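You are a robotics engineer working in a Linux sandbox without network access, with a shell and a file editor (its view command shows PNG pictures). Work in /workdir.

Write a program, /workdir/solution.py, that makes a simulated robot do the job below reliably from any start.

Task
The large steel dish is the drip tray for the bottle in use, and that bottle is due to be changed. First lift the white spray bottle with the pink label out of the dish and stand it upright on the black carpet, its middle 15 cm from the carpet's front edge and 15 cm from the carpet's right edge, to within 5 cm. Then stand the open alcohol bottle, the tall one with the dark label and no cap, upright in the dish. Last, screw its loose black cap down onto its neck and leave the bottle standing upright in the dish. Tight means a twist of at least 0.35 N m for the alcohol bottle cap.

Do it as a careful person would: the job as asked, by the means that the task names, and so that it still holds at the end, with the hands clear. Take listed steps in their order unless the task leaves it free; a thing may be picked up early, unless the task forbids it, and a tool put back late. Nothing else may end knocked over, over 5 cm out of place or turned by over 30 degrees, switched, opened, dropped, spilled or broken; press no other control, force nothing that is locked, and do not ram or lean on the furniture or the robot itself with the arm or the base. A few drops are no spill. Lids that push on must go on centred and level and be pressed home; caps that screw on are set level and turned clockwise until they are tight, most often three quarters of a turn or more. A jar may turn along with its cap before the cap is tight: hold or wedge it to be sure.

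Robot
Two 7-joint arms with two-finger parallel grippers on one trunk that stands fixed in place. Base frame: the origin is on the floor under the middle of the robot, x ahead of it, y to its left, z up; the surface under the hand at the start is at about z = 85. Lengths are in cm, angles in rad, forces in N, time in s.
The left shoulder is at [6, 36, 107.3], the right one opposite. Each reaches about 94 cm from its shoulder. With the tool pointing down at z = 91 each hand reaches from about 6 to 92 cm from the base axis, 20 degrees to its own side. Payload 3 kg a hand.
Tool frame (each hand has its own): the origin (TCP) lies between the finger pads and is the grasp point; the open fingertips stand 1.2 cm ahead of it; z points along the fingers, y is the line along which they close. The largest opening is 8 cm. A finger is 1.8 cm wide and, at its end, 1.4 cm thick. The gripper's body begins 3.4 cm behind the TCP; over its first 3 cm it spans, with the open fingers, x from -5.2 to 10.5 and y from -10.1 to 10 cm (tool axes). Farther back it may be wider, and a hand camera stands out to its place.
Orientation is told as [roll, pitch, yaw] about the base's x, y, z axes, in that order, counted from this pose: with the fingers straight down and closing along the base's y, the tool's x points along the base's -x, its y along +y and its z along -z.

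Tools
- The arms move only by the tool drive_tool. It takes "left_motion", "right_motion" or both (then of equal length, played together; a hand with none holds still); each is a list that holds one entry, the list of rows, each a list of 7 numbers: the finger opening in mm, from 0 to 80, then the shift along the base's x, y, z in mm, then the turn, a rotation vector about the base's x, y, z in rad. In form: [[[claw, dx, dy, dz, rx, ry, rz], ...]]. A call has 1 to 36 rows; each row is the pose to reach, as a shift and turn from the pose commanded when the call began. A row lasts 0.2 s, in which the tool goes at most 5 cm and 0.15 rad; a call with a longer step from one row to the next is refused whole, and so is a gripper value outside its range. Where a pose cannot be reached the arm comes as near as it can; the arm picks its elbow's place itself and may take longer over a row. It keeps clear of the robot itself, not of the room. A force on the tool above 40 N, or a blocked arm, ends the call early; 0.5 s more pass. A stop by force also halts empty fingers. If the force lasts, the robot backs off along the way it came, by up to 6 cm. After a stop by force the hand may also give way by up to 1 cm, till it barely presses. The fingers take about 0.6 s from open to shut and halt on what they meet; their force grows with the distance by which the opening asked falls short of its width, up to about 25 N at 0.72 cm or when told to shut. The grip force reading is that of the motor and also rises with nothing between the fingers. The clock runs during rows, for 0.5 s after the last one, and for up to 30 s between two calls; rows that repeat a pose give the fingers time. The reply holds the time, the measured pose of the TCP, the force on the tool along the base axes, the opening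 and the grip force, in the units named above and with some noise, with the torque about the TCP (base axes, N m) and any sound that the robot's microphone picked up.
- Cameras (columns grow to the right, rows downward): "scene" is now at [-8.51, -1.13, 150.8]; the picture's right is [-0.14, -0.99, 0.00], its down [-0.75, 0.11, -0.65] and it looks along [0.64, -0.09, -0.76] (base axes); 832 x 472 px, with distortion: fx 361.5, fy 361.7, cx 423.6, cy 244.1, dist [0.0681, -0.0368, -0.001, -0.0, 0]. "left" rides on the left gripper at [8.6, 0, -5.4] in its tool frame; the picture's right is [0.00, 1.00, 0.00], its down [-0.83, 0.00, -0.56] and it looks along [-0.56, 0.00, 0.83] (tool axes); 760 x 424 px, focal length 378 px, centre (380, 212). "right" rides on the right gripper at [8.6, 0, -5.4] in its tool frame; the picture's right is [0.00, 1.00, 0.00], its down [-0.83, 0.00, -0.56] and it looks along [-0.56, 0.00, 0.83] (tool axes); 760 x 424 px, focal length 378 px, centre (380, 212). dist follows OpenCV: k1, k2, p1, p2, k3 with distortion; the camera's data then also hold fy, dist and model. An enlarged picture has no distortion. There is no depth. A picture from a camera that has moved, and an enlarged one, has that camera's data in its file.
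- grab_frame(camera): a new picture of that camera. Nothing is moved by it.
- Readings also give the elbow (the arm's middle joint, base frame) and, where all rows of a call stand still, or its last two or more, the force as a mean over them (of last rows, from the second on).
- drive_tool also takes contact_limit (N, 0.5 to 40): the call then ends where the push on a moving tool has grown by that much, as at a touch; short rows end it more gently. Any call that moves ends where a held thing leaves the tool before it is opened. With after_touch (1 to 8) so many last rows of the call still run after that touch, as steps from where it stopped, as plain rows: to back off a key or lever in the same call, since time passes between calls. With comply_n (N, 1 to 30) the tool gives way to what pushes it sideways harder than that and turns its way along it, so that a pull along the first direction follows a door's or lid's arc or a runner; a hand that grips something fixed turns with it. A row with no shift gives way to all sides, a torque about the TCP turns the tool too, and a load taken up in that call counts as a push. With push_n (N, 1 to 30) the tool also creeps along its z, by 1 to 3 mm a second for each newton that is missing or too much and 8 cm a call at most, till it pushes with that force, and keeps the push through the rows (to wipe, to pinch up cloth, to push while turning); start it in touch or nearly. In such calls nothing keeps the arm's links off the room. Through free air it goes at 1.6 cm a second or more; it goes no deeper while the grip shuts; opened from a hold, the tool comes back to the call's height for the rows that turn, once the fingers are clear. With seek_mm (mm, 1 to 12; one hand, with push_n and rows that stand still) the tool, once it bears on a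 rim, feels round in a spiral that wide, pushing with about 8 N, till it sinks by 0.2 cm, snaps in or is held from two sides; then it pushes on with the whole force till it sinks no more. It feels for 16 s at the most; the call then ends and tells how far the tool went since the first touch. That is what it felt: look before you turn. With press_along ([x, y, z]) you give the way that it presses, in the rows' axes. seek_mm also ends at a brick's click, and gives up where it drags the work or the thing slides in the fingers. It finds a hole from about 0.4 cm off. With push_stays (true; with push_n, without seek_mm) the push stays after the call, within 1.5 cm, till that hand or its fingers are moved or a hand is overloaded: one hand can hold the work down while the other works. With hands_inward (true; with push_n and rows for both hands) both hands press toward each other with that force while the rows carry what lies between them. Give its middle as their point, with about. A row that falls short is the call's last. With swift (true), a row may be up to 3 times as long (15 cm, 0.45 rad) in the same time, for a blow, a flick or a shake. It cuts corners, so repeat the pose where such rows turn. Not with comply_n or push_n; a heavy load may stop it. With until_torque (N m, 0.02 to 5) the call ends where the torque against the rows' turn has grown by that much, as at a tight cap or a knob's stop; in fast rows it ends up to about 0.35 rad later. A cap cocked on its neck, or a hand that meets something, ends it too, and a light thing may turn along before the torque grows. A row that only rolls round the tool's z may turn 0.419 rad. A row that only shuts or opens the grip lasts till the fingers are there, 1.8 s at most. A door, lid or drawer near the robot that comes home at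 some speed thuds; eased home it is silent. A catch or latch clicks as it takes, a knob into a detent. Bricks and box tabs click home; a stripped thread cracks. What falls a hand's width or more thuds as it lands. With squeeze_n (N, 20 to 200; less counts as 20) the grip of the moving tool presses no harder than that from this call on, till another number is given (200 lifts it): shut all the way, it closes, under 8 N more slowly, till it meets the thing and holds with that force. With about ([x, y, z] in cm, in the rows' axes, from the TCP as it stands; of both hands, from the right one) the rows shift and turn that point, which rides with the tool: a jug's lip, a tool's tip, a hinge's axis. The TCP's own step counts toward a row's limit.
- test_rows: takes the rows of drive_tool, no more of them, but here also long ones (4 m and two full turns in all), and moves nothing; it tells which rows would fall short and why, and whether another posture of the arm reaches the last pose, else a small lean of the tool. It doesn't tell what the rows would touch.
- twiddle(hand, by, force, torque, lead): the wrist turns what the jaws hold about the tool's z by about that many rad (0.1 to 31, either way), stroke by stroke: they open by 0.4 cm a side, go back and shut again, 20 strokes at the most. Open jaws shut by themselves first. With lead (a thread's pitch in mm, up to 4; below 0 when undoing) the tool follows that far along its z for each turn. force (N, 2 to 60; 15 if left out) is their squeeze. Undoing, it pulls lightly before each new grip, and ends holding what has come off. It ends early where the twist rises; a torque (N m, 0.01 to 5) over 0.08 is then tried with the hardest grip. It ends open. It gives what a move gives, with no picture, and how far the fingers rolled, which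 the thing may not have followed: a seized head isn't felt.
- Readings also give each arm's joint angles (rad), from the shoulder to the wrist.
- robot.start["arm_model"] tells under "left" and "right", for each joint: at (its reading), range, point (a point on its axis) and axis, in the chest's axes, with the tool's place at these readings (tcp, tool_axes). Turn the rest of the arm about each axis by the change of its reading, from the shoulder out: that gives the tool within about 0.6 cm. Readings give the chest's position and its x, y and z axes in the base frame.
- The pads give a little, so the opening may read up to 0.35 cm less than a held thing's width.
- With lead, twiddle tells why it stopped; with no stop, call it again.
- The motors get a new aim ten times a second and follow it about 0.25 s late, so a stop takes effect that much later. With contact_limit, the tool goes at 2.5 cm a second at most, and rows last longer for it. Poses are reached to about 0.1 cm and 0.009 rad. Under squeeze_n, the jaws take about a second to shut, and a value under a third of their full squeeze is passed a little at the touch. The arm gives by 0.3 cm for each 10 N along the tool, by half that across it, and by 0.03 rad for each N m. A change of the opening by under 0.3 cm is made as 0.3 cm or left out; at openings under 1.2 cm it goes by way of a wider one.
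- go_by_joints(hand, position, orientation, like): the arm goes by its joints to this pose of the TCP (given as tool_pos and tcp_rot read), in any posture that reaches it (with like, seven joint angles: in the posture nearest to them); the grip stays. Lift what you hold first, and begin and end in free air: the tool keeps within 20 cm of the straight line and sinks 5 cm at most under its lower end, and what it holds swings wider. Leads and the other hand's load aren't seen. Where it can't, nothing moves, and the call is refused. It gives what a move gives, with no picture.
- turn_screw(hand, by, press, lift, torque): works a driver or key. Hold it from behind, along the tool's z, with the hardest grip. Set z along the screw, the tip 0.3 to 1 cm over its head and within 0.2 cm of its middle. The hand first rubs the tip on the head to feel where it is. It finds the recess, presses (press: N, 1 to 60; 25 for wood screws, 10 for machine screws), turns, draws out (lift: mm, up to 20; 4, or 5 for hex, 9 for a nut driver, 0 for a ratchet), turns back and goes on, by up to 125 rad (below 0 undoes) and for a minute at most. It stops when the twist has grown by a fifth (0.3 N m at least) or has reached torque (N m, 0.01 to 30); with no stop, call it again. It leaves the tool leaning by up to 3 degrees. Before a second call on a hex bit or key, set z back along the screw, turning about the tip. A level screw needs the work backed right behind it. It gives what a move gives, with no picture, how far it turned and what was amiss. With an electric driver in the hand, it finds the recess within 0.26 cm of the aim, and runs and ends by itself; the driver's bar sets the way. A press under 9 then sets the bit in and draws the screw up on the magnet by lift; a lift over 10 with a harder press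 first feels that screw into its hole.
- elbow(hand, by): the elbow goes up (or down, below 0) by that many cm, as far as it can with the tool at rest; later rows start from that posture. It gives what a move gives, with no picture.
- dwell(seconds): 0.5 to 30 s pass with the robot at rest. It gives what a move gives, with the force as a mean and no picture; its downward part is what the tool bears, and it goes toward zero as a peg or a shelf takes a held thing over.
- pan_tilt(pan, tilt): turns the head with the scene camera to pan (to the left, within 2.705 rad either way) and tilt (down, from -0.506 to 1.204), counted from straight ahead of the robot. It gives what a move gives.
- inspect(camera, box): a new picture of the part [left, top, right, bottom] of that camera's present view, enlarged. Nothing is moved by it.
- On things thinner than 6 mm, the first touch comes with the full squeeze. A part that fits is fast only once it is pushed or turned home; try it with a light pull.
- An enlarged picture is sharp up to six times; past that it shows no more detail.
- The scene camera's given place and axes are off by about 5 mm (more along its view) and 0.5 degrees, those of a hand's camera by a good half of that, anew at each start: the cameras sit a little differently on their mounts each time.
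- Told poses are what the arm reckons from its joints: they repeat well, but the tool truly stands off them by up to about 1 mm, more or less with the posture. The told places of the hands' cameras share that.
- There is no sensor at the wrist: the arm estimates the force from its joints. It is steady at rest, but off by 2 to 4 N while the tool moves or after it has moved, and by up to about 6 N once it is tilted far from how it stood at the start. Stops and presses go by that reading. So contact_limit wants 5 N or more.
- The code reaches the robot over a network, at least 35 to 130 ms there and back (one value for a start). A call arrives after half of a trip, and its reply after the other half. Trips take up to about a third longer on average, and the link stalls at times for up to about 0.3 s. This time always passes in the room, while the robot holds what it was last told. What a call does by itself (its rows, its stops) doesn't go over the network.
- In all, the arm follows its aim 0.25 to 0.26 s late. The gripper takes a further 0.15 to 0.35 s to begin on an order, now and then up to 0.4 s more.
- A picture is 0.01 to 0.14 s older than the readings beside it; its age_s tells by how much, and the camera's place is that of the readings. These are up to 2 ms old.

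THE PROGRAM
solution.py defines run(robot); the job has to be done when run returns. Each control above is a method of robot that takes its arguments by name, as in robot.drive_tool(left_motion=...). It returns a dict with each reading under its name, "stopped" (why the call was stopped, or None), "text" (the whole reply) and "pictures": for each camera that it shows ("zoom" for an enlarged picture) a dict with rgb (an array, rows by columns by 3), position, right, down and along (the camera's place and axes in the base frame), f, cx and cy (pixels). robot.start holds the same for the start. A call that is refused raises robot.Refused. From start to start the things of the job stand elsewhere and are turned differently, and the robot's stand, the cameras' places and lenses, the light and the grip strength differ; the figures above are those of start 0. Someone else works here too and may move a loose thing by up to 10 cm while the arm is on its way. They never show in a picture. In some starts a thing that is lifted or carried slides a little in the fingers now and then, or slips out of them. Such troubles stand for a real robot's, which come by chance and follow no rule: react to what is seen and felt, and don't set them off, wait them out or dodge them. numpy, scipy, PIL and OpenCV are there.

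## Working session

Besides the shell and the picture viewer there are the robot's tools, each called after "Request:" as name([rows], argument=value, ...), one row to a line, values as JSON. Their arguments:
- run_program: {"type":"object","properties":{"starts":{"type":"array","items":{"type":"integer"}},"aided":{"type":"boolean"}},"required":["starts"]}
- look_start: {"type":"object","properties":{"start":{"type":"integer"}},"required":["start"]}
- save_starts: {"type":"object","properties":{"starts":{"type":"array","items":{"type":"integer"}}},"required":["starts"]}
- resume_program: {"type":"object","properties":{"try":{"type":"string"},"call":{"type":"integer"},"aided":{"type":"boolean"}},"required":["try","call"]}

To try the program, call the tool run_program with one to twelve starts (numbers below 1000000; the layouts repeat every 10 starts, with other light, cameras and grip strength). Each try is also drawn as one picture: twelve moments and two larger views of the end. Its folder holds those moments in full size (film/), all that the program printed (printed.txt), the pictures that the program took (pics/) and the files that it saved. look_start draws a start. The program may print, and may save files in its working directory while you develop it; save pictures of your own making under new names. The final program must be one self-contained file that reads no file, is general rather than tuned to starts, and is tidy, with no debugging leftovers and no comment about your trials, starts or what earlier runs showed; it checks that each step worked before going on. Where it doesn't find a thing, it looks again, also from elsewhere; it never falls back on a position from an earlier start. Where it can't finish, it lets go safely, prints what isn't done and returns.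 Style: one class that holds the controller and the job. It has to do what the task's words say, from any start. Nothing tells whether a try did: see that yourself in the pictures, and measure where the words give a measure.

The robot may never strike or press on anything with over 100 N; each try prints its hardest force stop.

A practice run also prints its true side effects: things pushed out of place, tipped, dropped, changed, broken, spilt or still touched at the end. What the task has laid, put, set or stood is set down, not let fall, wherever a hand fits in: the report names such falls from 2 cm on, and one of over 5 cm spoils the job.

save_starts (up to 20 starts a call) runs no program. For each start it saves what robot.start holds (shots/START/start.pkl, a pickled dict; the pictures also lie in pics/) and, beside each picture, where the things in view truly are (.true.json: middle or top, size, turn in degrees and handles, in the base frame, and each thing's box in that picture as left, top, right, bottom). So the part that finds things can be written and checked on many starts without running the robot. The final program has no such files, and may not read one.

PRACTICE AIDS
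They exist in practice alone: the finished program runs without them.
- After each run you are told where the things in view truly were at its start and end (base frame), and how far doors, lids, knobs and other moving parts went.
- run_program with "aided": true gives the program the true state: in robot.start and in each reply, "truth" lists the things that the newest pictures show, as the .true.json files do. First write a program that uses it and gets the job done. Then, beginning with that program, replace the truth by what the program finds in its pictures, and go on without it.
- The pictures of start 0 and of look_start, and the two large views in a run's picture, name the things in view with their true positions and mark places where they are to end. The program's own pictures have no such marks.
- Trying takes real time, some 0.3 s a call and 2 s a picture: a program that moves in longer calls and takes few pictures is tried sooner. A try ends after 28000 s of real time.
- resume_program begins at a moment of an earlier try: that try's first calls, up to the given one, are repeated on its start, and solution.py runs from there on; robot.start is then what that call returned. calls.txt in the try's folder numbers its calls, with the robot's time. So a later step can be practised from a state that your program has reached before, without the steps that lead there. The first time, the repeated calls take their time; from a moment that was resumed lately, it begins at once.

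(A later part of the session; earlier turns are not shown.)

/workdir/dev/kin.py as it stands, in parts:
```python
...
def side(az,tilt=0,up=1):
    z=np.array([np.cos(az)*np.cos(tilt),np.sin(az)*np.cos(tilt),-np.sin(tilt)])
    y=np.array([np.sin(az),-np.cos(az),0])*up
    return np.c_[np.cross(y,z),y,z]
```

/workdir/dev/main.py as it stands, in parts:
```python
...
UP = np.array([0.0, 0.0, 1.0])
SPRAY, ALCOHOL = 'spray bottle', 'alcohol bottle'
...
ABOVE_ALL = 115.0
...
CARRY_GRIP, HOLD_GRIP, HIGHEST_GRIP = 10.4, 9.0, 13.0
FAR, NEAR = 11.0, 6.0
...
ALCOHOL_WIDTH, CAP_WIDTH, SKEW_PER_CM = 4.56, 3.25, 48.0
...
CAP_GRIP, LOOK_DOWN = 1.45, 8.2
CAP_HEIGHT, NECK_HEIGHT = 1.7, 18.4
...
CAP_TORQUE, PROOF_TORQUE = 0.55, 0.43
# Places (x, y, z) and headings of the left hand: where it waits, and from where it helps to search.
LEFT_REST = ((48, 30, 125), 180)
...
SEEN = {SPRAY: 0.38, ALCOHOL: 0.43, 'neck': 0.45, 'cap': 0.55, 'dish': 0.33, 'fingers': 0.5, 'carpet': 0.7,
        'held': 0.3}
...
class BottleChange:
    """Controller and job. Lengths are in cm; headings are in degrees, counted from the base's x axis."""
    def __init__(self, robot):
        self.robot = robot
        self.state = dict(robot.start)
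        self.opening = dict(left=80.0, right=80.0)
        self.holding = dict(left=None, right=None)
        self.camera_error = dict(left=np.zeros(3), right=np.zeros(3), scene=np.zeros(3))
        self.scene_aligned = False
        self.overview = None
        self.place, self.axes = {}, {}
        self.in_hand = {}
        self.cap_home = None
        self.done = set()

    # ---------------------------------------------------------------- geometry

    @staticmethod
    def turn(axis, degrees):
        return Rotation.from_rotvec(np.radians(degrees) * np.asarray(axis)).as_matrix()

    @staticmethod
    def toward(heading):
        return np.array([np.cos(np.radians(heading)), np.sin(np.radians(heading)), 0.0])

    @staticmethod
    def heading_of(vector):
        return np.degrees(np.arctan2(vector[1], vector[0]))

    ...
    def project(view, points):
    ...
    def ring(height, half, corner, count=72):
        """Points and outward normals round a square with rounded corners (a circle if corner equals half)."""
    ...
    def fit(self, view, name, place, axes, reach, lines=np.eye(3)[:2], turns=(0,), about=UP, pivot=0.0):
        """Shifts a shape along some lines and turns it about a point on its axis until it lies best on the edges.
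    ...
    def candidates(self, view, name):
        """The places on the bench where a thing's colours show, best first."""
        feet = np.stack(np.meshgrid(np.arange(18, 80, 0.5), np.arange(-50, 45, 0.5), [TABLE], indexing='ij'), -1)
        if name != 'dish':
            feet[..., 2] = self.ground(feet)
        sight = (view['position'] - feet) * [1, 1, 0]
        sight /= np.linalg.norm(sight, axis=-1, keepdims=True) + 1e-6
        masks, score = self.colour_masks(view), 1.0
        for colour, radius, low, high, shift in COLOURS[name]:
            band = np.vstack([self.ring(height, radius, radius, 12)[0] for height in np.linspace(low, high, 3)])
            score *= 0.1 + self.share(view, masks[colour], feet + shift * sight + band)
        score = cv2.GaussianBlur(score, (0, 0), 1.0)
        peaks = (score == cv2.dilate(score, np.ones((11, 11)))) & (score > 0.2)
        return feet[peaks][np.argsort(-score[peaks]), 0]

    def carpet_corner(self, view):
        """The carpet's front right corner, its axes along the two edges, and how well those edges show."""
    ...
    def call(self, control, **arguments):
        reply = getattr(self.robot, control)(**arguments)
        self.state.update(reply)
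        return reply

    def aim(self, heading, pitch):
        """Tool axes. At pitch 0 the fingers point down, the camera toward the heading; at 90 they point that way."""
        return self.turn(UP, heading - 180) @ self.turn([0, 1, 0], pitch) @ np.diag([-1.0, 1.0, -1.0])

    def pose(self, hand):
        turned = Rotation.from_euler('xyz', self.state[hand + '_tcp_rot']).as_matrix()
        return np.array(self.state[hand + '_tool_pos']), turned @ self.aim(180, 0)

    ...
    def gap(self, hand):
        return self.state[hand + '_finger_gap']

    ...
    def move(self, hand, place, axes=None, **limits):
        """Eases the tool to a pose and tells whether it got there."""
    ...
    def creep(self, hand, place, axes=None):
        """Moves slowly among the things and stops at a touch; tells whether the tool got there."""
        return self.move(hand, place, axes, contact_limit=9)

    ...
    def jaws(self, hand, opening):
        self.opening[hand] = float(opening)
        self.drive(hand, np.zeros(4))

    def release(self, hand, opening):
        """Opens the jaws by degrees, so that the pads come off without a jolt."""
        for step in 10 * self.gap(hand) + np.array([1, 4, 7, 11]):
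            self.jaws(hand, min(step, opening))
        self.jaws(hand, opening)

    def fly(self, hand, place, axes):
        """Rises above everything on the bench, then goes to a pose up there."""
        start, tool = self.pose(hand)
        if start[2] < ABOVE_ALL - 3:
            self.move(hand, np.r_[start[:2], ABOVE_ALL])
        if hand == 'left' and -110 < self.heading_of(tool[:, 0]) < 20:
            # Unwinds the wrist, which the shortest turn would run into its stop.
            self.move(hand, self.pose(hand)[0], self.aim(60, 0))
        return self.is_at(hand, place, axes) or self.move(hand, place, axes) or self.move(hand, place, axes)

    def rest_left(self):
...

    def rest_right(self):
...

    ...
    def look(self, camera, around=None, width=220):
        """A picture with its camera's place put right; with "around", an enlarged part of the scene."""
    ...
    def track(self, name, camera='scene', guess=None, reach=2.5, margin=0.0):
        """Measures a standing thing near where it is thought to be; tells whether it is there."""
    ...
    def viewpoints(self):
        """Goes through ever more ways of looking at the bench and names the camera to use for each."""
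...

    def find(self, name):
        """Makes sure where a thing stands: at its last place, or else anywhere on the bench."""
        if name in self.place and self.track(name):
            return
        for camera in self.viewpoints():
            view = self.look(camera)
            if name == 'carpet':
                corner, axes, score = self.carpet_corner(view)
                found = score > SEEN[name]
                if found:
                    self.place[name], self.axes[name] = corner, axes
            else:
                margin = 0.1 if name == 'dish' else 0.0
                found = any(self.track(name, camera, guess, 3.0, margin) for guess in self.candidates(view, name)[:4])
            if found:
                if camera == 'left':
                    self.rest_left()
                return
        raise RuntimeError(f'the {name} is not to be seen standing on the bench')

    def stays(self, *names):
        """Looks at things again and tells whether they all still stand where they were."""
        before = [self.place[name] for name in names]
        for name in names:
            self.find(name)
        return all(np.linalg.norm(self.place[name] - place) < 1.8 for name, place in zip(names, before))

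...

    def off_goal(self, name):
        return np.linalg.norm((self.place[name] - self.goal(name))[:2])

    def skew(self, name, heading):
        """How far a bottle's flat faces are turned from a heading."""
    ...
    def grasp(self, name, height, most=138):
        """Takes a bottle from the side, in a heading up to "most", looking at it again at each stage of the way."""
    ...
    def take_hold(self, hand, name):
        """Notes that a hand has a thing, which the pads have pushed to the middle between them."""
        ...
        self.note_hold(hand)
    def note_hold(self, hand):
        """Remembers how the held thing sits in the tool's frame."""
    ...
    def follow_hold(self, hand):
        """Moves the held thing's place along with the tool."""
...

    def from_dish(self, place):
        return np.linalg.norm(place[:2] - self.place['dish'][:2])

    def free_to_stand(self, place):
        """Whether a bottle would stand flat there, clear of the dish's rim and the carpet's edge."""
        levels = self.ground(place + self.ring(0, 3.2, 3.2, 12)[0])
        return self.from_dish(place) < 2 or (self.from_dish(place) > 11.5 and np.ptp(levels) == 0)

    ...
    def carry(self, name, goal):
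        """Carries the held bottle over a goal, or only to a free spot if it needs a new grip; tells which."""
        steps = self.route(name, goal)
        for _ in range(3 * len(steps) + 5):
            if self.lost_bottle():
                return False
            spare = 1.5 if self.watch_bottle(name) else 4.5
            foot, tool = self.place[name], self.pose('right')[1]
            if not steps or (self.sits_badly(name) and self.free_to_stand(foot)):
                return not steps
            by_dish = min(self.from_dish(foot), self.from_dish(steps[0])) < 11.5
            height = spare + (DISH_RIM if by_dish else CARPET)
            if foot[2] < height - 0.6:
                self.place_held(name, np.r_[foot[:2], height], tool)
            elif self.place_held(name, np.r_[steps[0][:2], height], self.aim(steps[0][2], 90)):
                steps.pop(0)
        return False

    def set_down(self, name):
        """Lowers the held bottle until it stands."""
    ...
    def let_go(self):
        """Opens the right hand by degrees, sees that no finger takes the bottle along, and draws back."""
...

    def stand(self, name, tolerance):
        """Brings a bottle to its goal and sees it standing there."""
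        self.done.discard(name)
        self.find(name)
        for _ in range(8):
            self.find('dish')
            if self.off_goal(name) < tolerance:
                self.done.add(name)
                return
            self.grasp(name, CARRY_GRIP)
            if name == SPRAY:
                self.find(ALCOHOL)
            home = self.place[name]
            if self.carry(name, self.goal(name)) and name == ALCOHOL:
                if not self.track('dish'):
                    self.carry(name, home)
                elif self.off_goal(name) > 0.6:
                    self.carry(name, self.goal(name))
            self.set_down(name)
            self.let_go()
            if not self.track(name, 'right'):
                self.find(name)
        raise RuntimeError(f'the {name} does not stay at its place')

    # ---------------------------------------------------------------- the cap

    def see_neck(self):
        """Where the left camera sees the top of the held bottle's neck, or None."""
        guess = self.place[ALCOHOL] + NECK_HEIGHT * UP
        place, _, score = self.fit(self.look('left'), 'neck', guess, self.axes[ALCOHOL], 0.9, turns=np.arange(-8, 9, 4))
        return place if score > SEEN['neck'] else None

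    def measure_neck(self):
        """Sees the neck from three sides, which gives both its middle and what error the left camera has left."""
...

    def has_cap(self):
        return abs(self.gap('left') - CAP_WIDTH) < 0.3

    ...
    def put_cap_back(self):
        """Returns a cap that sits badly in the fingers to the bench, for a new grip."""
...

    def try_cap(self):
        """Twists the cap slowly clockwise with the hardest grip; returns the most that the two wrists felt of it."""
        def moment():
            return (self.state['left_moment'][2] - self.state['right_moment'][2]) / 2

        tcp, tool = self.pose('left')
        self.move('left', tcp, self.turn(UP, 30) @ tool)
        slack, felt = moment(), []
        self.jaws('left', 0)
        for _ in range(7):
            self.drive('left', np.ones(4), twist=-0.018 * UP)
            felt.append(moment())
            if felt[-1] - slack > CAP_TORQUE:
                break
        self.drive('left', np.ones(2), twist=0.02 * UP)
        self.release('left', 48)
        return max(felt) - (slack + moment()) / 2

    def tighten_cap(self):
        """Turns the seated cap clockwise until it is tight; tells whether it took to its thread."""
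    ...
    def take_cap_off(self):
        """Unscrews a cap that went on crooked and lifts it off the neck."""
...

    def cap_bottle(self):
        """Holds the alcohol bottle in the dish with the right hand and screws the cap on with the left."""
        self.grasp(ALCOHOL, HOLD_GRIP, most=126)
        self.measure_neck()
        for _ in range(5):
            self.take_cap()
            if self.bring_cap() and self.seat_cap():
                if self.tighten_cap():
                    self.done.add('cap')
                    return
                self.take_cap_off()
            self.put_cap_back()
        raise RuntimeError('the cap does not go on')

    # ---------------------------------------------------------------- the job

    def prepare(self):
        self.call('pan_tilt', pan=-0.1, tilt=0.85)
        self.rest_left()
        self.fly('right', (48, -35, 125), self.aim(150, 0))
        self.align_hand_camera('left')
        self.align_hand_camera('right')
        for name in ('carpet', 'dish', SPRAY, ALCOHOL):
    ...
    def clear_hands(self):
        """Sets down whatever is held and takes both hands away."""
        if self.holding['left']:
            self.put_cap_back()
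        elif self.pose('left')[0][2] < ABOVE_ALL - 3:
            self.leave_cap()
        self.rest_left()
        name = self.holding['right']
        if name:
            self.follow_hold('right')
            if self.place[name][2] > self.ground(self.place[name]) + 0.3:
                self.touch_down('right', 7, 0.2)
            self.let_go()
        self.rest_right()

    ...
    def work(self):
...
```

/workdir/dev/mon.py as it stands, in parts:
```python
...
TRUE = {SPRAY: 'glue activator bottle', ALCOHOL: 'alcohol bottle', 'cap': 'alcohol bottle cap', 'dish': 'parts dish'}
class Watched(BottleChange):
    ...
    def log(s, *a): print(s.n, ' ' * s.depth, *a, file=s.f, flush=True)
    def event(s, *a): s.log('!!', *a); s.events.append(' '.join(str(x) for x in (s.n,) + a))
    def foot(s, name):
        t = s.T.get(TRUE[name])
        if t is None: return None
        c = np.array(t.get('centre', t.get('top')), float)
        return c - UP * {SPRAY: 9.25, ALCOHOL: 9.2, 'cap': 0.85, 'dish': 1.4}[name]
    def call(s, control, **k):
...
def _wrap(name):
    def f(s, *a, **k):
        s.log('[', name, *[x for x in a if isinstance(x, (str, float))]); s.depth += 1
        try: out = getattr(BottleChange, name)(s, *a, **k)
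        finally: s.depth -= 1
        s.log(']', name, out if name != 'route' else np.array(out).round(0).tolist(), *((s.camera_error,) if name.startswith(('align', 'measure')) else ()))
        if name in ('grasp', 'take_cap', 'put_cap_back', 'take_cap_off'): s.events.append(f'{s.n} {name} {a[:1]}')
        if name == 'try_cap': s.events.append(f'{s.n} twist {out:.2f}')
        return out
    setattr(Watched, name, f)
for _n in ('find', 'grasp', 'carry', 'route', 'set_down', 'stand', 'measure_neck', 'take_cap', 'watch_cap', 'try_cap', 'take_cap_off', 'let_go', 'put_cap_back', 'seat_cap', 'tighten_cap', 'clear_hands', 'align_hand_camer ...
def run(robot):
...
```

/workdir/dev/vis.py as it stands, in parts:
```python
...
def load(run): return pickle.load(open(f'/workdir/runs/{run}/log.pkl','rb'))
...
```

```bash
cd /workdir/dev; python - <<'EOF'
import json, cv2, numpy as np, glob, sys
sys.path.insert(0, '.'); from main import *
f = sorted(glob.glob('../runs/026_start60/pics/*_scene.json'))[1]
v = {k: np.array(x) if isinstance(x, list) else x for k, x in json.load(open(f)).items()}
im = cv2.imread(f[:-4] + 'png')
for dx in (-15, -10, 0, 10):
    for dy in (-40, -30, -24, 0, 24):
        p = BottleChange.project(v, np.array([35.2 + dx, -20 + dy, 85])).astype(int)
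        cv2.circle(im, tuple(map(int, p)), 2, (0, 255, 0), -1); cv2.putText(im, f'{dx},{dy}', (int(p[0]) + 3, int(p[1])), 0, 0.33, (255, 0, 0))
cv2.imwrite('v_bench.png', im)
EOF
```

```text
(no output)
```

View /workdir/dev/v_bench.png

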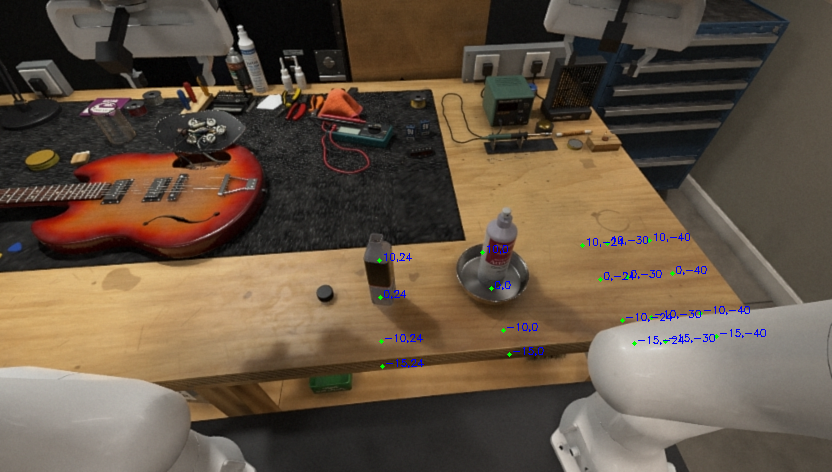

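```bash
cd /workdir/dev; cp main.py main_v4.py; python - <<'EOF'
s = open('main.py').read()
def rep(a, b, n=1):
    global s
    assert s.count(a) == n, (a, s.count(a))
    s = s.replace(a, b)
rep('''# Places (x, y, z) and headings of the left hand''', '''# Spare places, from the dish: where the cap is set down to be taken anew, and where the alcohol bottle can wait.
CAP_SPOT, ASIDE = np.array([0.0, 24.0, 0.0]), np.array([2.0, -24.0, 0.0])
# The room that the left hand needs between the cap and a bottle, and where it hands the cap to the right.
CAP_ROOM, HANDOVER = 17.0, (45, 0, 122)
# Places (x, y, z) and headings of the left hand''')
rep("        self.cap_home = None\n", "")
rep("np.arange(-50, 45, 0.5)", "np.arange(-58, 45, 0.5)")
rep('''        if hand == 'left' and -110 < self.heading_of(tool[:, 0]) < 20:
            # Unwinds the wrist, which the shortest turn would run into its stop.
''', '''        if hand == 'left' and sum(-110 < self.heading_of(frame[:, 0]) < 20 for frame in (tool, axes)) == 1:
            # The shortest turn would run the wrist into its stop.
''')
# search / find
a = s.index('    def find(self, name):'); b = s.index('    def stays(self')
s = s[:a] + '''    def search(self, name):
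        """Looks for a thing at its last place, or else anywhere on the bench; tells whether it was found."""
        if name in self.place and self.track(name):
            return True
        for camera in self.viewpoints():
            view = self.look(camera)
            if name == 'carpet':
                corner, axes, score = self.carpet_corner(view)
                found = score > SEEN[name]
                if found:
                    self.place[name], self.axes[name] = corner, axes
            else:
                guesses = list(self.candidates(view, name)[:4])
                if name == 'cap':
                    guesses += list(self.place['dish'] + self.ring(0, 3.5, 3.5, 4)[0])
                found = any(self.track(name, camera, guess, 3.0, 0.1 * (name == 'dish')) for guess in guesses)
            if found:
                if camera == 'left':
                    self.rest_left()
                return True
        return False

    def find(self, name):
        if not self.search(name):
            raise RuntimeError(f'the {name} is not to be seen standing on the bench')

''' + s[b:]
rep('''    def off_goal(self, name):
        return np.linalg.norm((self.place[name] - self.goal(name))[:2])

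''', '')
rep('''    def from_dish(self, place):
        return np.linalg.norm(place[:2] - self.place['dish'][:2])

''', '')
rep('''    @staticmethod
    def project(view, points):''', '''    def apart(self, name, place):
        """The distance over the bench from a thing to a place."""
        return np.linalg.norm((self.place[name] - place)[:2])

    @staticmethod
    def project(view, points):''')
rep("self.from_dish(place) < 2 or (self.from_dish(place) > 11.5", "self.apart('dish', place) < 2 or (self.apart('dish', place) > 11.5")
rep("min(self.from_dish(foot), self.from_dish(steps[0]))", "min(self.apart('dish', foot), self.apart('dish', steps[0]))")
a = s.index('    def stand(self, name, tolerance):'); b = s.index('    # ---------------------------------------------------------------- the cap')
s = s[:a] + '''    def stand(self, name, tolerance, aside=False):
        """Brings a bottle to its goal, or aside of it, and sees it standing there."""
        def goal():
            return self.goal(name) + aside * ASIDE

        self.done.discard(name)
        self.find(name)
        for _ in range(8):
            self.find('dish')
            if self.apart(name, goal()) < tolerance:
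                if not aside:
                    self.done.add(name)
                return
            self.grasp(name, CARRY_GRIP)
            if name == SPRAY:
                self.find(ALCOHOL)
            home = self.place[name]
            if self.carry(name, goal()) and name == ALCOHOL and not aside:
                if not self.track('dish'):
                    self.carry(name, home)
                elif self.apart(name, goal()) > 0.6:
                    self.carry(name, goal())
            self.set_down(name)
            self.let_go()
            if not self.track(name, 'right'):
                self.find(name)
        raise RuntimeError(f'the {name} does not stay at its place')

''' + s[b:]
a = s.index('    def has_cap(self):'); b = s.index('    def try_cap(self):')
s = s[:a] + '''    def has_cap(self, hand):
        return abs(self.gap(hand) - CAP_WIDTH) < 0.3

    def cap_lies_open(self):
        """Whether the left camera looks into the cap, whose inside is far darker than its rim."""
        def brightness(*radii):
            points = self.place['cap'] + np.vstack([self.ring(CAP_HEIGHT, radius, radius)[0] for radius in radii])
            column, row = np.clip(self.project(view, points).astype(int), 0, np.array(image.shape[::-1]) - 1).T
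            return image[row, column]

        view = self.look('left')
        image = view['rgb'].mean(2)
        return np.percentile(brightness(0.5, 0.8, 1.1), 30) < 0.3 * np.median(brightness(1.5))

    def cap_approach(self):
        """Tool axes to take the cap with; by the dish's wall the fingers close along it, the camera on the free side."""
        outward = self.place['cap'] - self.place['dish']
        if self.apart('dish', self.place['cap']) > 13:
            return self.aim(180, 0)
        heading = self.heading_of(outward if self.apart('dish', self.place['cap']) > 7 else -outward)
        return self.aim(np.clip((heading + 107) % 360 - 107, -80, 225), 0)

    def take_cap(self):
        """Grips the cap from above, looking at it again on the way down; tells whether it lies the right way up."""
        for _ in range(6):
            self.find('cap')
            if min(self.apart(name, self.place['cap']) for name in (SPRAY, ALCOHOL)) < CAP_ROOM:
                raise RuntimeError('the cap lies too close to a bottle')
            tool = self.cap_approach()
            self.fly('left', np.r_[self.place['cap'][:2], ABOVE_ALL], tool)
            if not self.track('cap', 'left'):
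                continue
            self.opening['left'] = 55.0 if self.apart('dish', self.place['cap']) > 7 else 41.0
            arrived = True
            for height in (CAP_HEIGHT + LOOK_DOWN, CAP_GRIP + 3):
                arrived = arrived and self.creep('left', self.place['cap'] + height * UP, tool)
                before = self.place['cap']
                arrived = arrived and self.track('cap', 'left')
            if arrived and np.linalg.norm(self.place['cap'] - before) < 0.25:
                self.place['cap'] = before
            upright = not self.cap_lies_open()
            if arrived and self.creep('left', self.place['cap'] + CAP_GRIP * UP, tool):
                self.jaws('left', 0)
                if self.has_cap('left'):
                    self.take_hold('left', 'cap')
                    return upright
            self.leave_cap('left')
        raise RuntimeError('the cap could not be picked up')

    def leave_cap(self, hand):
        """Opens a hand and rises from the cap."""
        self.release(hand, 48)
        self.holding[hand] = None
        self.move(hand, np.r_[self.pose(hand)[0][:2], ABOVE_ALL])
        self.opening[hand] = 80.0

    def watch_cap(self):
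        """Measures how far the cap has slid in the left fingers; tells whether they still have it."""
        self.follow_hold('left')
        if not self.has_cap('left'):
            return False
        place, _, _ = self.fit(self.look('left'), 'cap', self.place['cap'] - 0.6 * UP, self.axes['cap'], 0.9, UP[None])
        if self.place['cap'][2] - place[2] > 0.25:
            self.place['cap'] = place
            self.note_hold('left')
        return True

    def put_cap_down(self, hand):
        """Sets the cap down on the bare bench for a new grip, if the hand still has it."""
        spot = self.place['dish'] + CAP_SPOT
        self.jaws(hand, 0)
        if self.has_cap(hand):
            self.fly(hand, np.r_[spot[:2], ABOVE_ALL - 2], self.aim(180, 0))
        if self.has_cap(hand):
            self.move(hand, spot + (CAP_GRIP + 2.5) * UP)
        if self.has_cap(hand):
            self.touch_down(hand, 2.7, 0.1)
            self.place['cap'] = spot
        self.leave_cap(hand)

    def turn_cap_over(self):
        """Hands a cap that lay upside down to the right hand, closed end first, which sets it down upright."""
        if self.holding['right']:
            self.let_go()
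        self.rest_right()
        giving, taking = self.turn([1, 0, 0], -90) @ self.aim(180, 0), self.aim(90, 90)
        self.move('left', np.r_[self.pose('left')[0][:2], ABOVE_ALL])
        if not (self.watch_cap() and self.fly('left', HANDOVER, giving)):
            return
        self.follow_hold('left')
        grip = self.place['cap'] + (CAP_HEIGHT - CAP_GRIP) * taking[:, 2]
        self.opening['right'] = 55.0
        if self.fly('right', grip - NEAR * taking[:, 2], taking) and self.creep('right', grip, taking):
            self.jaws('right', 0)
        giver = 'left' if self.has_cap('right') else 'right'
        self.release(giver, 55)
        tcp, tool = self.pose(giver)
        self.move(giver, tcp - FAR * tool[:, 2])
        if giver == 'left':
            self.holding.update(left=None, right='cap')
            self.rest_left()
            self.put_cap_down('right')
        self.opening['right'] = 80.0
        self.rest_right()

    def fetch_cap(self):
        """Looks for a fallen cap in and by the dish and takes it away, with the alcohol bottle aside meanwhile."""
        self.clear_hands()
        self.stand(ALCOHOL, 3.0, aside=True)
        self.rest_right()
        if self.search('cap'):
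            if not self.take_cap():
                self.turn_cap_over()
        self.clear_hands()
        self.stand(ALCOHOL, 1.6)
        self.find('cap')

    def bring_cap(self):
        """Lifts the cap and brings it over the neck; tells whether it came along well."""
        above = self.place[ALCOHOL] + (NECK_HEIGHT + LOOK_DOWN) * UP
        start = self.pose('left')[0]
        for place in (start + 4 * UP, np.r_[start[:2], above[2]], above):
            self.move('left', place, self.aim(180, 0))
            if not self.watch_cap():
                return False
        return True

    def seat_cap(self):
        """Lowers the cap over the neck; where it lands on the rim, it tries again close by."""
        neck, tool = self.place[ALCOHOL] + NECK_HEIGHT * UP, self.aim(180, 0)
        offsets = [np.zeros(3)] + [radius * self.toward(angle) for radius, step in ((0.15, 60), (0.3, 30))
                                   for angle in range(0, 360, step)]
        for offset in offsets:
            hover = neck + offset + 0.5 * UP - tool @ self.in_hand['left'][0]
            for _ in range(2):
                if self.has_cap('left') and np.linalg.norm(self.pose('left')[0] - hover) > 0.04:
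                    self.creep('left', hover, tool)
            if self.has_cap('left'):
                self.touch_down('left', 2.2, 0.1)
            if not self.has_cap('left'):
                return self.cap_fell_on(neck)
            self.follow_hold('left')
            if self.place['cap'][2] < neck[2] - 0.7:
                return True
            self.move('left', self.pose('left')[0] + 0.6 * UP)
        return False

    def cap_fell_on(self, neck):
        """Looks whether a cap that has left the fingers has dropped over the neck, the right way up."""
        self.opening['left'] = 55.0
        self.move('left', neck + LOOK_DOWN * UP)
        self.place['cap'], _, score = self.fit(self.look('left'), 'cap', neck - UP, np.eye(3), 0.3, np.eye(3))
        return score > SEEN['held'] and self.see_neck() is None and not self.cap_lies_open()

''' + s[b:]
a = s.index('    def cap_bottle(self):'); b = s.index('    # ---------------------------------------------------------------- the job')
s = s[:a] + '''    def cap_bottle(self):
        """Holds the alcohol bottle in the dish with the right hand and screws the cap on with the left."""
        for _ in range(7):
            if not self.search('cap') or self.apart(ALCOHOL, self.place['cap']) < CAP_ROOM + 1:
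                self.fetch_cap()
            if not self.holding['right']:
                self.grasp(ALCOHOL, HOLD_GRIP, most=126)
                self.measure_neck()
            if not self.take_cap():
                self.turn_cap_over()
            elif self.bring_cap() and self.seat_cap():
                if self.tighten_cap():
                    self.done.add('cap')
                    return
                self.take_cap_off()
            if self.holding['left']:
                self.put_cap_down('left')
        raise RuntimeError('the cap does not go on')

''' + s[b:]
rep('''        if self.holding['left']:
            self.put_cap_back()
        elif self.pose('left')[0][2] < ABOVE_ALL - 3:
            self.leave_cap()
        self.rest_left()
        name = self.holding['right']
        if name:
''', '''        if self.holding['left']:
            self.put_cap_down('left')
        elif self.pose('left')[0][2] < ABOVE_ALL - 3:
            self.leave_cap('left')
        self.rest_left()
        name = self.holding['right']
        if name == 'cap':
            self.put_cap_down('right')
        elif name:
''')
open('main.py', 'w').write(s)
m = open('mon.py').read().replace("'put_cap_back'", "'put_cap_down', 'turn_cap_over', 'fetch_cap', 'cap_fell_on'").replace("for _n in ('find',", "for _n in ('cap_lies_open', 'search',")
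m = m.replace("s.events.append(f'{s.n} {name} {a[:1]}')", "s.events.append(f'{s.n} {name} {a[0] if a and isinstance(a[0], str) else \"\"} {\"\" if out is None else out}')")
m = m.replace("return c - UP * {SPRAY", "return c - UP * {SPRAY")
open('mon.py', 'w').write(m)
EOF
awk 'length > 120' main.py; grep -n "put_cap_back\|cap_home\|from_dish\|off_goal" main.py
cat > e9.py <<'EOF'
MODES = {MODES}
class Dropper(Watched):
    dropped = False
    def mode(s): return MODES[int(s.robot.start['pictures']['scene']['rgb'].sum()) % len(MODES)]
    def prepare(s): super().prepare(); s.event('mode', s.mode())
    def bring_cap(s):
        if s.dropped or s.mode()[0] == 'neck': return super().bring_cap()
        s.dropped = True; kind, dx, dy, z, tilt = s.mode()
        p = np.r_[s.place[ALCOHOL][:2] + [dx, dy], z]
        s.move('left', np.r_[s.pose('left')[0][:2], 113]); s.move('left', np.r_[p[:2], 113], s.turn([0, 1, 0], tilt) @ s.aim(180, 0)); s.move('left', p)
        s.jaws('left', 40); s.jaws('left', 0); s.look('scene'); s.look('left'); t = s.T[TRUE['cap']]; s.event('dropped', np.array(t['centre']) - s.place['dish'], t['tilt'])
        return False
    def touch_down(s, hand, depth, step):
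        if hand == 'left' and not s.dropped and s.mode()[0] == 'neck':
            s.dropped = True; s.move('left', s.pose('left')[0] + s.mode()[1] * UP); s.jaws('left', 40); s.jaws('left', 0); return False
        return super().touch_down(hand, depth, step)
def run(robot):
    w = Dropper(robot)
    try: w.work()
    except Exception: s = traceback.format_exc(); w.log(s); print(s[-600:])
    open('events.txt', 'w').write('\n'.join(w.events) + f'\n{w.n} calls t={w.state["t"]}\n')
EOF
cat main.py mon.py > ../solution.py; sed "s/{MODES}/[('far', 0, 28, 113, 25)]/" e9.py >> ../solution.py
```

```text
        """Tool axes to take the cap with; by the dish's wall the fingers close along it, the camera on the free side."""
```

Request:
run_program(starts=[1,5,2], aided=true)

```text
start 1: the program ran to its end; ended at 323 s after 188 calls; force stops 0; side effects: none; picture: runs/029_start1/film.png
truly, at the start (base frame, cm): glue activator bottle middle [35.2, -25.0, 95.6], turned -90.0 degrees; black bench carpet top [64.0, 0.0, 85.6], turned -90.0 degrees; alcohol bottle middle [35.1, -12.8, 94.2], turned 58.0 degrees; parts dish top [35.2, -25.0, 86.4], turned -90.0 degrees; activator spray button middle [35.2, -25.0, 105.9], slid to -0.0 (shut 0.0, open 0.4); steel parts dish middle [35.2, -25.0, 87.1], turned -90.0 degrees; alcohol bottle cap middle [35.0, 10.0, 85.8], turned -90.0 degrees
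truly, at the end (base frame, cm): glue activator bottle middle [62.6, -6.2, 94.8], turned -116.0 degrees; black bench carpet top [64.0, 0.0, 85.6], turned -90.0 degrees; alcohol bottle middle [35.4, -25.1, 95.6], turned 19.0 degrees; parts dish top [35.2, -25.0, 86.4], turned -90.0 degrees; alcohol bottle cap middle [35.4, -25.1, 104.3], turned -5.0 degrees; activator spray button middle [62.6, -6.2, 105.1], slid to -0.0 (shut 0.0, open 0.4); steel parts dish middle [35.2, -25.0, 87.1], turned -90.0 degrees; cored solder wire middle [77.7, -39.9, 85.1], turned -87.0 degrees; soldering iron middle [83.5, -42.8, 88.9], turned -90.0 degrees
truly, parts that move: activator spray button slides from 0 (shut) to 4 (open) mm: -0 at the start, -0 to -0 on the way, -0 at the end; multimeter dial turns from 0 (shut) to 180 (open) degrees: 0 at the start, 0 to 0 on the way, 0 at the end
Done.

start 5: the program ran to its end; ended at 397 s after 370 calls; force stops 0; side effects: alcohol/cap tipped; picture: runs/029_start5/film.png
truly, at the start (base frame, cm): glue activator bottle middle [45.2, -20.0, 95.6], turned -90.0 degrees; black bench carpet top [74.0, 5.0, 85.6], turned -90.0 degrees; alcohol bottle middle [45.8, -7.5, 94.2], turned 170.0 degrees; parts dish top [45.2, -20.0, 86.4], turned -90.0 degrees; activator spray button middle [45.2, -20.0, 105.9], slid to -0.0 (shut 0.0, open 0.4); alcohol bottle cap middle [45.0, 15.0, 85.8], turned -90.0 degrees; steel parts dish middle [45.2, -20.0, 87.1], turned -90.0 degrees
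truly, at the end (base frame, cm): glue activator bottle middle [73.1, -1.5, 94.8], turned -118.0 degrees; black bench carpet top [74.0, 5.0, 85.6], turned -90.0 degrees; alcohol bottle middle [45.1, -19.8, 95.6], turned -158.0 degrees; parts dish top [45.2, -20.0, 86.4], turned -90.0 degrees; steel parts dish middle [45.2, -20.0, 87.1], turned -90.0 degrees; activator spray button middle [73.1, -1.5, 105.1], slid to -0.0 (shut 0.0, open 0.4)
truly, parts that move: activator spray button slides from 0 (shut) to 4 (open) mm: -0 at the start, -0 to -0 on the way, -0 at the end; multimeter dial turns from 0 (shut) to 180 (open) degrees: 0 at the start, 0 to 0 on the way, 0 at the end
Stopped: the cap is not to be seen standing on the bench.
Not done: screwing its cap tight.

start 2: the program ran to its end; ended at 408 s after 374 calls; force stops 0; side effects: alcohol/cap tipped; alcohol/cap on the floor; picture: runs/029_start2/film.png
truly, at the start (base frame, cm): glue activator bottle middle [40.2, -20.0, 95.6], turned -90.0 degrees; black bench carpet top [69.0, 5.0, 85.6], turned -90.0 degrees; alcohol bottle middle [41.8, -1.4, 94.2], turned -106.0 degrees; parts dish top [40.2, -20.0, 86.4], turned -90.0 degrees; activator spray button middle [40.2, -20.0, 105.9], slid to -0.0 (shut 0.0, open 0.4); alcohol bottle cap middle [40.0, 15.0, 85.8], turned -90.0 degrees
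truly, at the end (base frame, cm): glue activator bottle middle [67.4, -1.6, 94.8], turned -118.0 degrees; black bench carpet top [69.0, 5.0, 85.6], turned -90.0 degrees; alcohol bottle middle [40.2, -19.9, 95.6], turned -67.0 degrees; parts dish top [40.2, -20.0, 86.4], turned -90.0 degrees; steel parts dish middle [40.2, -20.0, 87.1], turned -90.0 degrees; activator spray button middle [67.4, -1.6, 105.1], slid to -0.0 (shut 0.0, open 0.4)
truly, parts that move: activator spray button slides from 0 (shut) to 4 (open) mm: -0 at the start, -0 to -0 on the way, -0 at the end; multimeter dial turns from 0 (shut) to 180 (open) degrees: 0 at the start, 0 to 0 on the way, 0 at the end
Stopped: the cap is not to be seen standing on the bench.
Not done: screwing its cap tight.
```

```bash
cd /workdir; grep dropped runs/029_*/events.txt; cd dev; cat main.py mon.py > ../solution.py
```

```text
runs/029_start1/events.txt:127 dropped [-0.7  25.29  0.8 ] 0
runs/029_start2/events.txt:129 dropped [-0.2  27.88 27.5 ] 25
runs/029_start5/events.txt:125 dropped [-0.22 27.86 27.4 ] 24
```

Request:
resume_program(try="027_start11", call=31, aided=true)

```text
start 11: the program ran to its end; ended at 483 s after 215 calls; force stops 0; side effects: none; picture: runs/030_start11/film.png
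truly, at the start (base frame, cm): glue activator bottle middle [35.2, -25.0, 95.6], turned -90.0 degrees; black bench carpet top [64.0, 0.0, 85.6], turned -90.0 degrees; alcohol bottle middle [35.1, -12.8, 94.2], turned 58.0 degrees; parts dish top [35.2, -25.0, 86.4], turned -90.0 degrees; activator spray button middle [35.2, -25.0, 105.9], slid to -0.0 (shut 0.0, open 0.4); amplifier fuse middle [79.0, -9.0, 85.9], turned -20.0 degrees; steel parts dish middle [35.2, -25.0, 87.1], turned -90.0 degrees; single coil pickup middle [81.5, -14.6, 86.3], turned -82.0 degrees; alcohol bottle cap middle [35.0, 10.0, 85.8], turned -90.0 degrees; test lead middle [85.5, 9.9, 86.3]
truly, at the end (base frame, cm): glue activator bottle middle [62.9, -6.7, 94.8], turned -118.0 degrees; black bench carpet top [64.0, 0.0, 85.6], turned -90.0 degrees; alcohol bottle middle [35.2, -25.1, 95.6], turned 21.0 degrees; parts dish top [35.2, -25.0, 86.4], turned -90.0 degrees; alcohol bottle cap middle [35.2, -25.1, 104.3], turned 144.0 degrees; activator spray button middle [62.9, -6.7, 105.1], slid to -0.0 (shut 0.0, open 0.4); steel parts dish middle [35.2, -25.0, 87.1], turned -90.0 degrees; cored solder wire middle [77.6, -39.9, 85.1], turned -87.0 degrees; soldering iron middle [83.5, -42.8, 88.9], turned -90.0 degrees
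truly, parts that move: activator spray button slides from 0 (shut) to 4 (open) mm: -0 at the start, -0 to -0 on the way, -0 at the end; multimeter dial turns from 0 (shut) to 180 (open) degrees: 0 at the start, 0 to 0 on the way, 0 at the end
Done.
```

```bash
cd /workdir; cat runs/030_start11/events.txt | cut -c1-140; sed -n '/\[ turn_cap_over/,/\] turn_cap_over/p' runs/030_start11/diag.txt | sed -n '/\] let_go/,$p' | cut -c1-150 | head -36
```

```text
23 grasp spray bottle 
65 grasp alcohol bottle 
96 grasp alcohol bottle 
113 take_cap  False
125 CHANGE cap left [-0.   0.9 -0.8] tilt 90 z 121.2
134 CHANGE cap left [-0.1  0.1 11. ] tilt 90 z 121.2
137 CHANGE cap right [ 0.9 -0.   0.9] tilt 0 z 111.6
145 put_cap_down right 
146 turn_cap_over  
156 grasp alcohol bottle 
173 take_cap  True
195 twist 0.60
215 calls t=481.9
120   ] let_go None
121   . drive_tool right t 256.5 [ 39.01 -35.46 115.06] gap 7.94 F [1.6, 2.3, 0.4] M 0.05 0.38 q [-0.3 -0.1 -0.2  2.3  0.9  2.2  0.7]
122   . drive_tool right t 258.3 [ 49.9  -37.96 118.02] gap 7.94 F [2.9, 1.7, 1.1] M 0.07 0.46 q [-0.3  0.3 -0.1  1.7  0.9  2.5  0.8]
123   . drive_tool left t 261.9 [ 40.35  14.11 114.9 ] gap 3.23 F [0.1, -0.1, 1.0] M -0.06 0.59 q [ 0.7 -0.5 -0.1  2.4 -0.   1.3  0.6]
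123   [ watch_cap
124    fit cap [ 40.35  14.11 113.44] yaw 0 lean 0.0 score 0.36 err [ 0.15  0.01 -0.01] cpu 0.1
124   ] watch_cap True
125   . drive_tool left t 266.8 [ 45.01  -0.09 122.02] gap 3.23 F [-3.6, 1.4, 3.1] M 0.27 0.38 q [ 1.3 -0.5 -0.8  2.4  1.7  0.9 -0.6]
125   !! CHANGE cap left [-0.   0.9 -0.8] tilt 90 z 121.2
126   . drive_tool right t 270.7 [ 45.02  -7.29 122.02] gap 5.54 F [2.6, -0.3, 1.9] M 0.23 0.43 q [ 0.  -0.4  0.2  2.5  1.7  1.4  1. ]
127   . drive_tool right t 273.7 [ 44.98  -1.31 122.01] gap 5.54 F [4.0, -0.9, 2.1] M 0.21 0.51 q [ 0.1 -0.3  0.3  2.5  1.8  1.3  1. ]
128   . drive_tool right t 275.8 [ 44.94  -1.29 122.01] gap 3.2 F [0.5, 0.2, 2.4] M 0.24 0.57 q [ 0.1 -0.3  0.3  2.5  1.8  1.3  1. ]
129   . drive_tool left t 277.7 [ 45.    -0.04 122.02] gap 3.33 F [-2.9, 1.4, 3.1] M 0.24 0.4 q [ 1.3 -0.5 -0.8  2.4  1.7  0.9 -0.6]
130   . drive_tool left t 279.1 [ 44.99  -0.04 122.02] gap 3.62 F [-2.9, 1.5, 3.0] M 0.24 0.4 q [ 1.3 -0.5 -0.8  2.4  1.7  0.9 -0.6]
131   . drive_tool left t 280.6 [ 45.    -0.04 122.02] gap 3.9 F [-2.9, 1.3, 3.1] M 0.23 0.42 q [ 1.3 -0.5 -0.8  2.4  1.7  0.9 -0.6]
132   . drive_tool left t 282.2 [ 44.99  -0.04 122.02] gap 4.32 F [-2.9, 1.4, 3.0] M 0.23 0.37 q [ 1.3 -0.5 -0.8  2.4  1.7  0.9 -0.6]
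133   . drive_tool left t 284.0 [ 45.    -0.04 122.02] gap 5.5 F [-2.9, 1.5, 2.9] M 0.24 0.38 q [ 1.3 -0.5 -0.8  2.4  1.7  0.9 -0.6]
134   . drive_tool left t 286.0 [ 45.01  10.95 122.11] gap 5.5 F [-3.7, 0.0, 2.6] M 0.41 0.34 q [ 1.2 -0.7 -0.8  2.5  1.4  1.  -0.5]
134   !! CHANGE cap left [-0.1  0.1 11. ] tilt 90 z 121.2
135   . drive_tool left t 290.7 [ 47.97  29.98 124.94] gap 5.5 F [-1.0, -0.3, 1.0] M 0.03 0.49 q [ 0.6 -0.4 -0.3  2.  -0.1  1.5  0.3]
135   [ put_cap_down right
136    . drive_tool right t 292.1 [ 45.    -1.33 122.01] gap 3.2 F [2.3, 0.7, 1.1] M 0.04 0.48 q [ 0.1 -0.3  0.3  2.5  1.8  1.3  1. ]
137    . drive_tool right t 298.2 [ 35.2   -1.04 113.04] gap 3.2 F [0.3, -0.7, -1.0] M 0.05 0.05 q [ 0.1 -0.4  0.7  2.2  0.3  1.2  0.6]
137    !! CHANGE cap right [ 0.9 -0.   0.9] tilt 0 z 111.6
138    . drive_tool right t 301.4 [35.18 -1.03 88.9 ] gap 3.2 F [1.2, -0.3, -0.2] M 0.05 0.03 q [ 0.   0.1  0.8  2.6 -0.1  0.5  1. ]
139    . drive_tool right t 307.4 [35.18 -1.06 86.53] gap 3.2 F [-0.7, -0.3, -0.2] M 0.03 -0.04 q [ 0.   0.2  0.8  2.5 -0.3  0.5  1.1]
139       > stopped in row 27 (right hand): the force on the tool changed by as much as was asked; the commanded pose now lies on the row's line, as f
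140    . drive_tool right t 308.9 [35.18 -1.05 86.53] gap 3.3 F [-0.6, -0.2, -0.7] M 0.02 -0.04 q [ 0.   0.2  0.8  2.5 -0.3  0.5  1.1]
141    . drive_tool right t 310.3 [35.18 -1.05 86.53] gap 3.58 F [-0.5, -0.1, -0.6] M 0.03 -0.05 q [ 0.   0.2  0.8  2.5 -0.3  0.5  1.1]
142    . drive_tool right t 311.8 [35.19 -1.05 86.53] gap 3.9 F [-0.4, -0.1, -0.5] M 0.02 -0.04 q [ 0.   0.2  0.8  2.5 -0.3  0.5  1.1]
143    . drive_tool right t 313.4 [35.18 -1.05 86.53] gap 4.29 F [-0.7, 0.0, -0.7] M 0.04 -0.04 q [ 0.   0.2  0.8  2.5 -0.3  0.5  1.1]
144    . drive_tool right t 315.0 [35.18 -1.05 86.53] gap 4.8 F [-0.5, -0.2, -0.5] M 0.03 -0.04 q [ 0.   0.2  0.8  2.5 -0.3  0.5  1.1]
145    . drive_tool right t 318.6 [ 35.15  -1.07 115.  ] gap 4.8 F [1.5, -0.9, -3.6] M 0.06 -0.02 q [ 0.1 -0.4  0.7  2.2  0.3  1.3  0.6]
145   ] put_cap_down None
146   . drive_tool right t 323.9 [ 50.02 -37.95 117.97] gap 8.0 F [2.5, 1.5, 1.6] M 0.06 0.28 q [-0.3  0.3 -0.1  1.7  0.9  2.4  0.8]
146  ] turn_cap_over None
```

```bash
cd /workdir/dev; python - <<'EOF'
s = open('main.py').read()
s = s.replace('"""Tool axes to take the cap with; by the dish\'s wall the fingers close along it, the camera on the free side."""', '"""Tool axes for the cap; by the dish\'s wall the fingers close along it, with the camera on the free side."""')
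open('main.py', 'w').write(s)
e = open('e9.py').read()
e = e.replace("    def mode(s): return MODES[int(s.robot.start['pictures']['scene']['rgb'].sum()) % len(MODES)]\n", "    def mode(s): return MODES[s.layout % len(MODES)]\n")
e = e.replace("super().prepare(); s.event", "super().prepare(); s.layout = int(np.argmin(np.linalg.norm(np.array([(33.6,2.9),(35.1,-12.8),(41.8,-1.4),(34.2,1.3),(42.3,9.0),(45.8,-7.5),(39.6,-4.7),(40.1,8.9),(46.3,-1.9),(43.8,-0.4)]) - s.foot(ALCOHOL)[:2], axis=1))); s.event")
e = e.replace("s.jaws('left', 40); s.jaws('left', 0); s.look('scene')", "s.jaws('left', 40); s.jaws('left', 0); s.call('dwell', seconds=2); s.look('scene')")
open('e9.py', 'w').write(e)
EOF
cat main.py mon.py > ../solution.py; sed "s/{MODES}/[('near',0,13,113,0),('in',0,4.8,113,0),('neck',0.0),('neck',2.5),('neck',6),('in',-2,4.3,113,3),('near',3,10.5,113,3),('far',0,26,113,5)]/" e9.py >> ../solution.py
```

```text
(no output)
```

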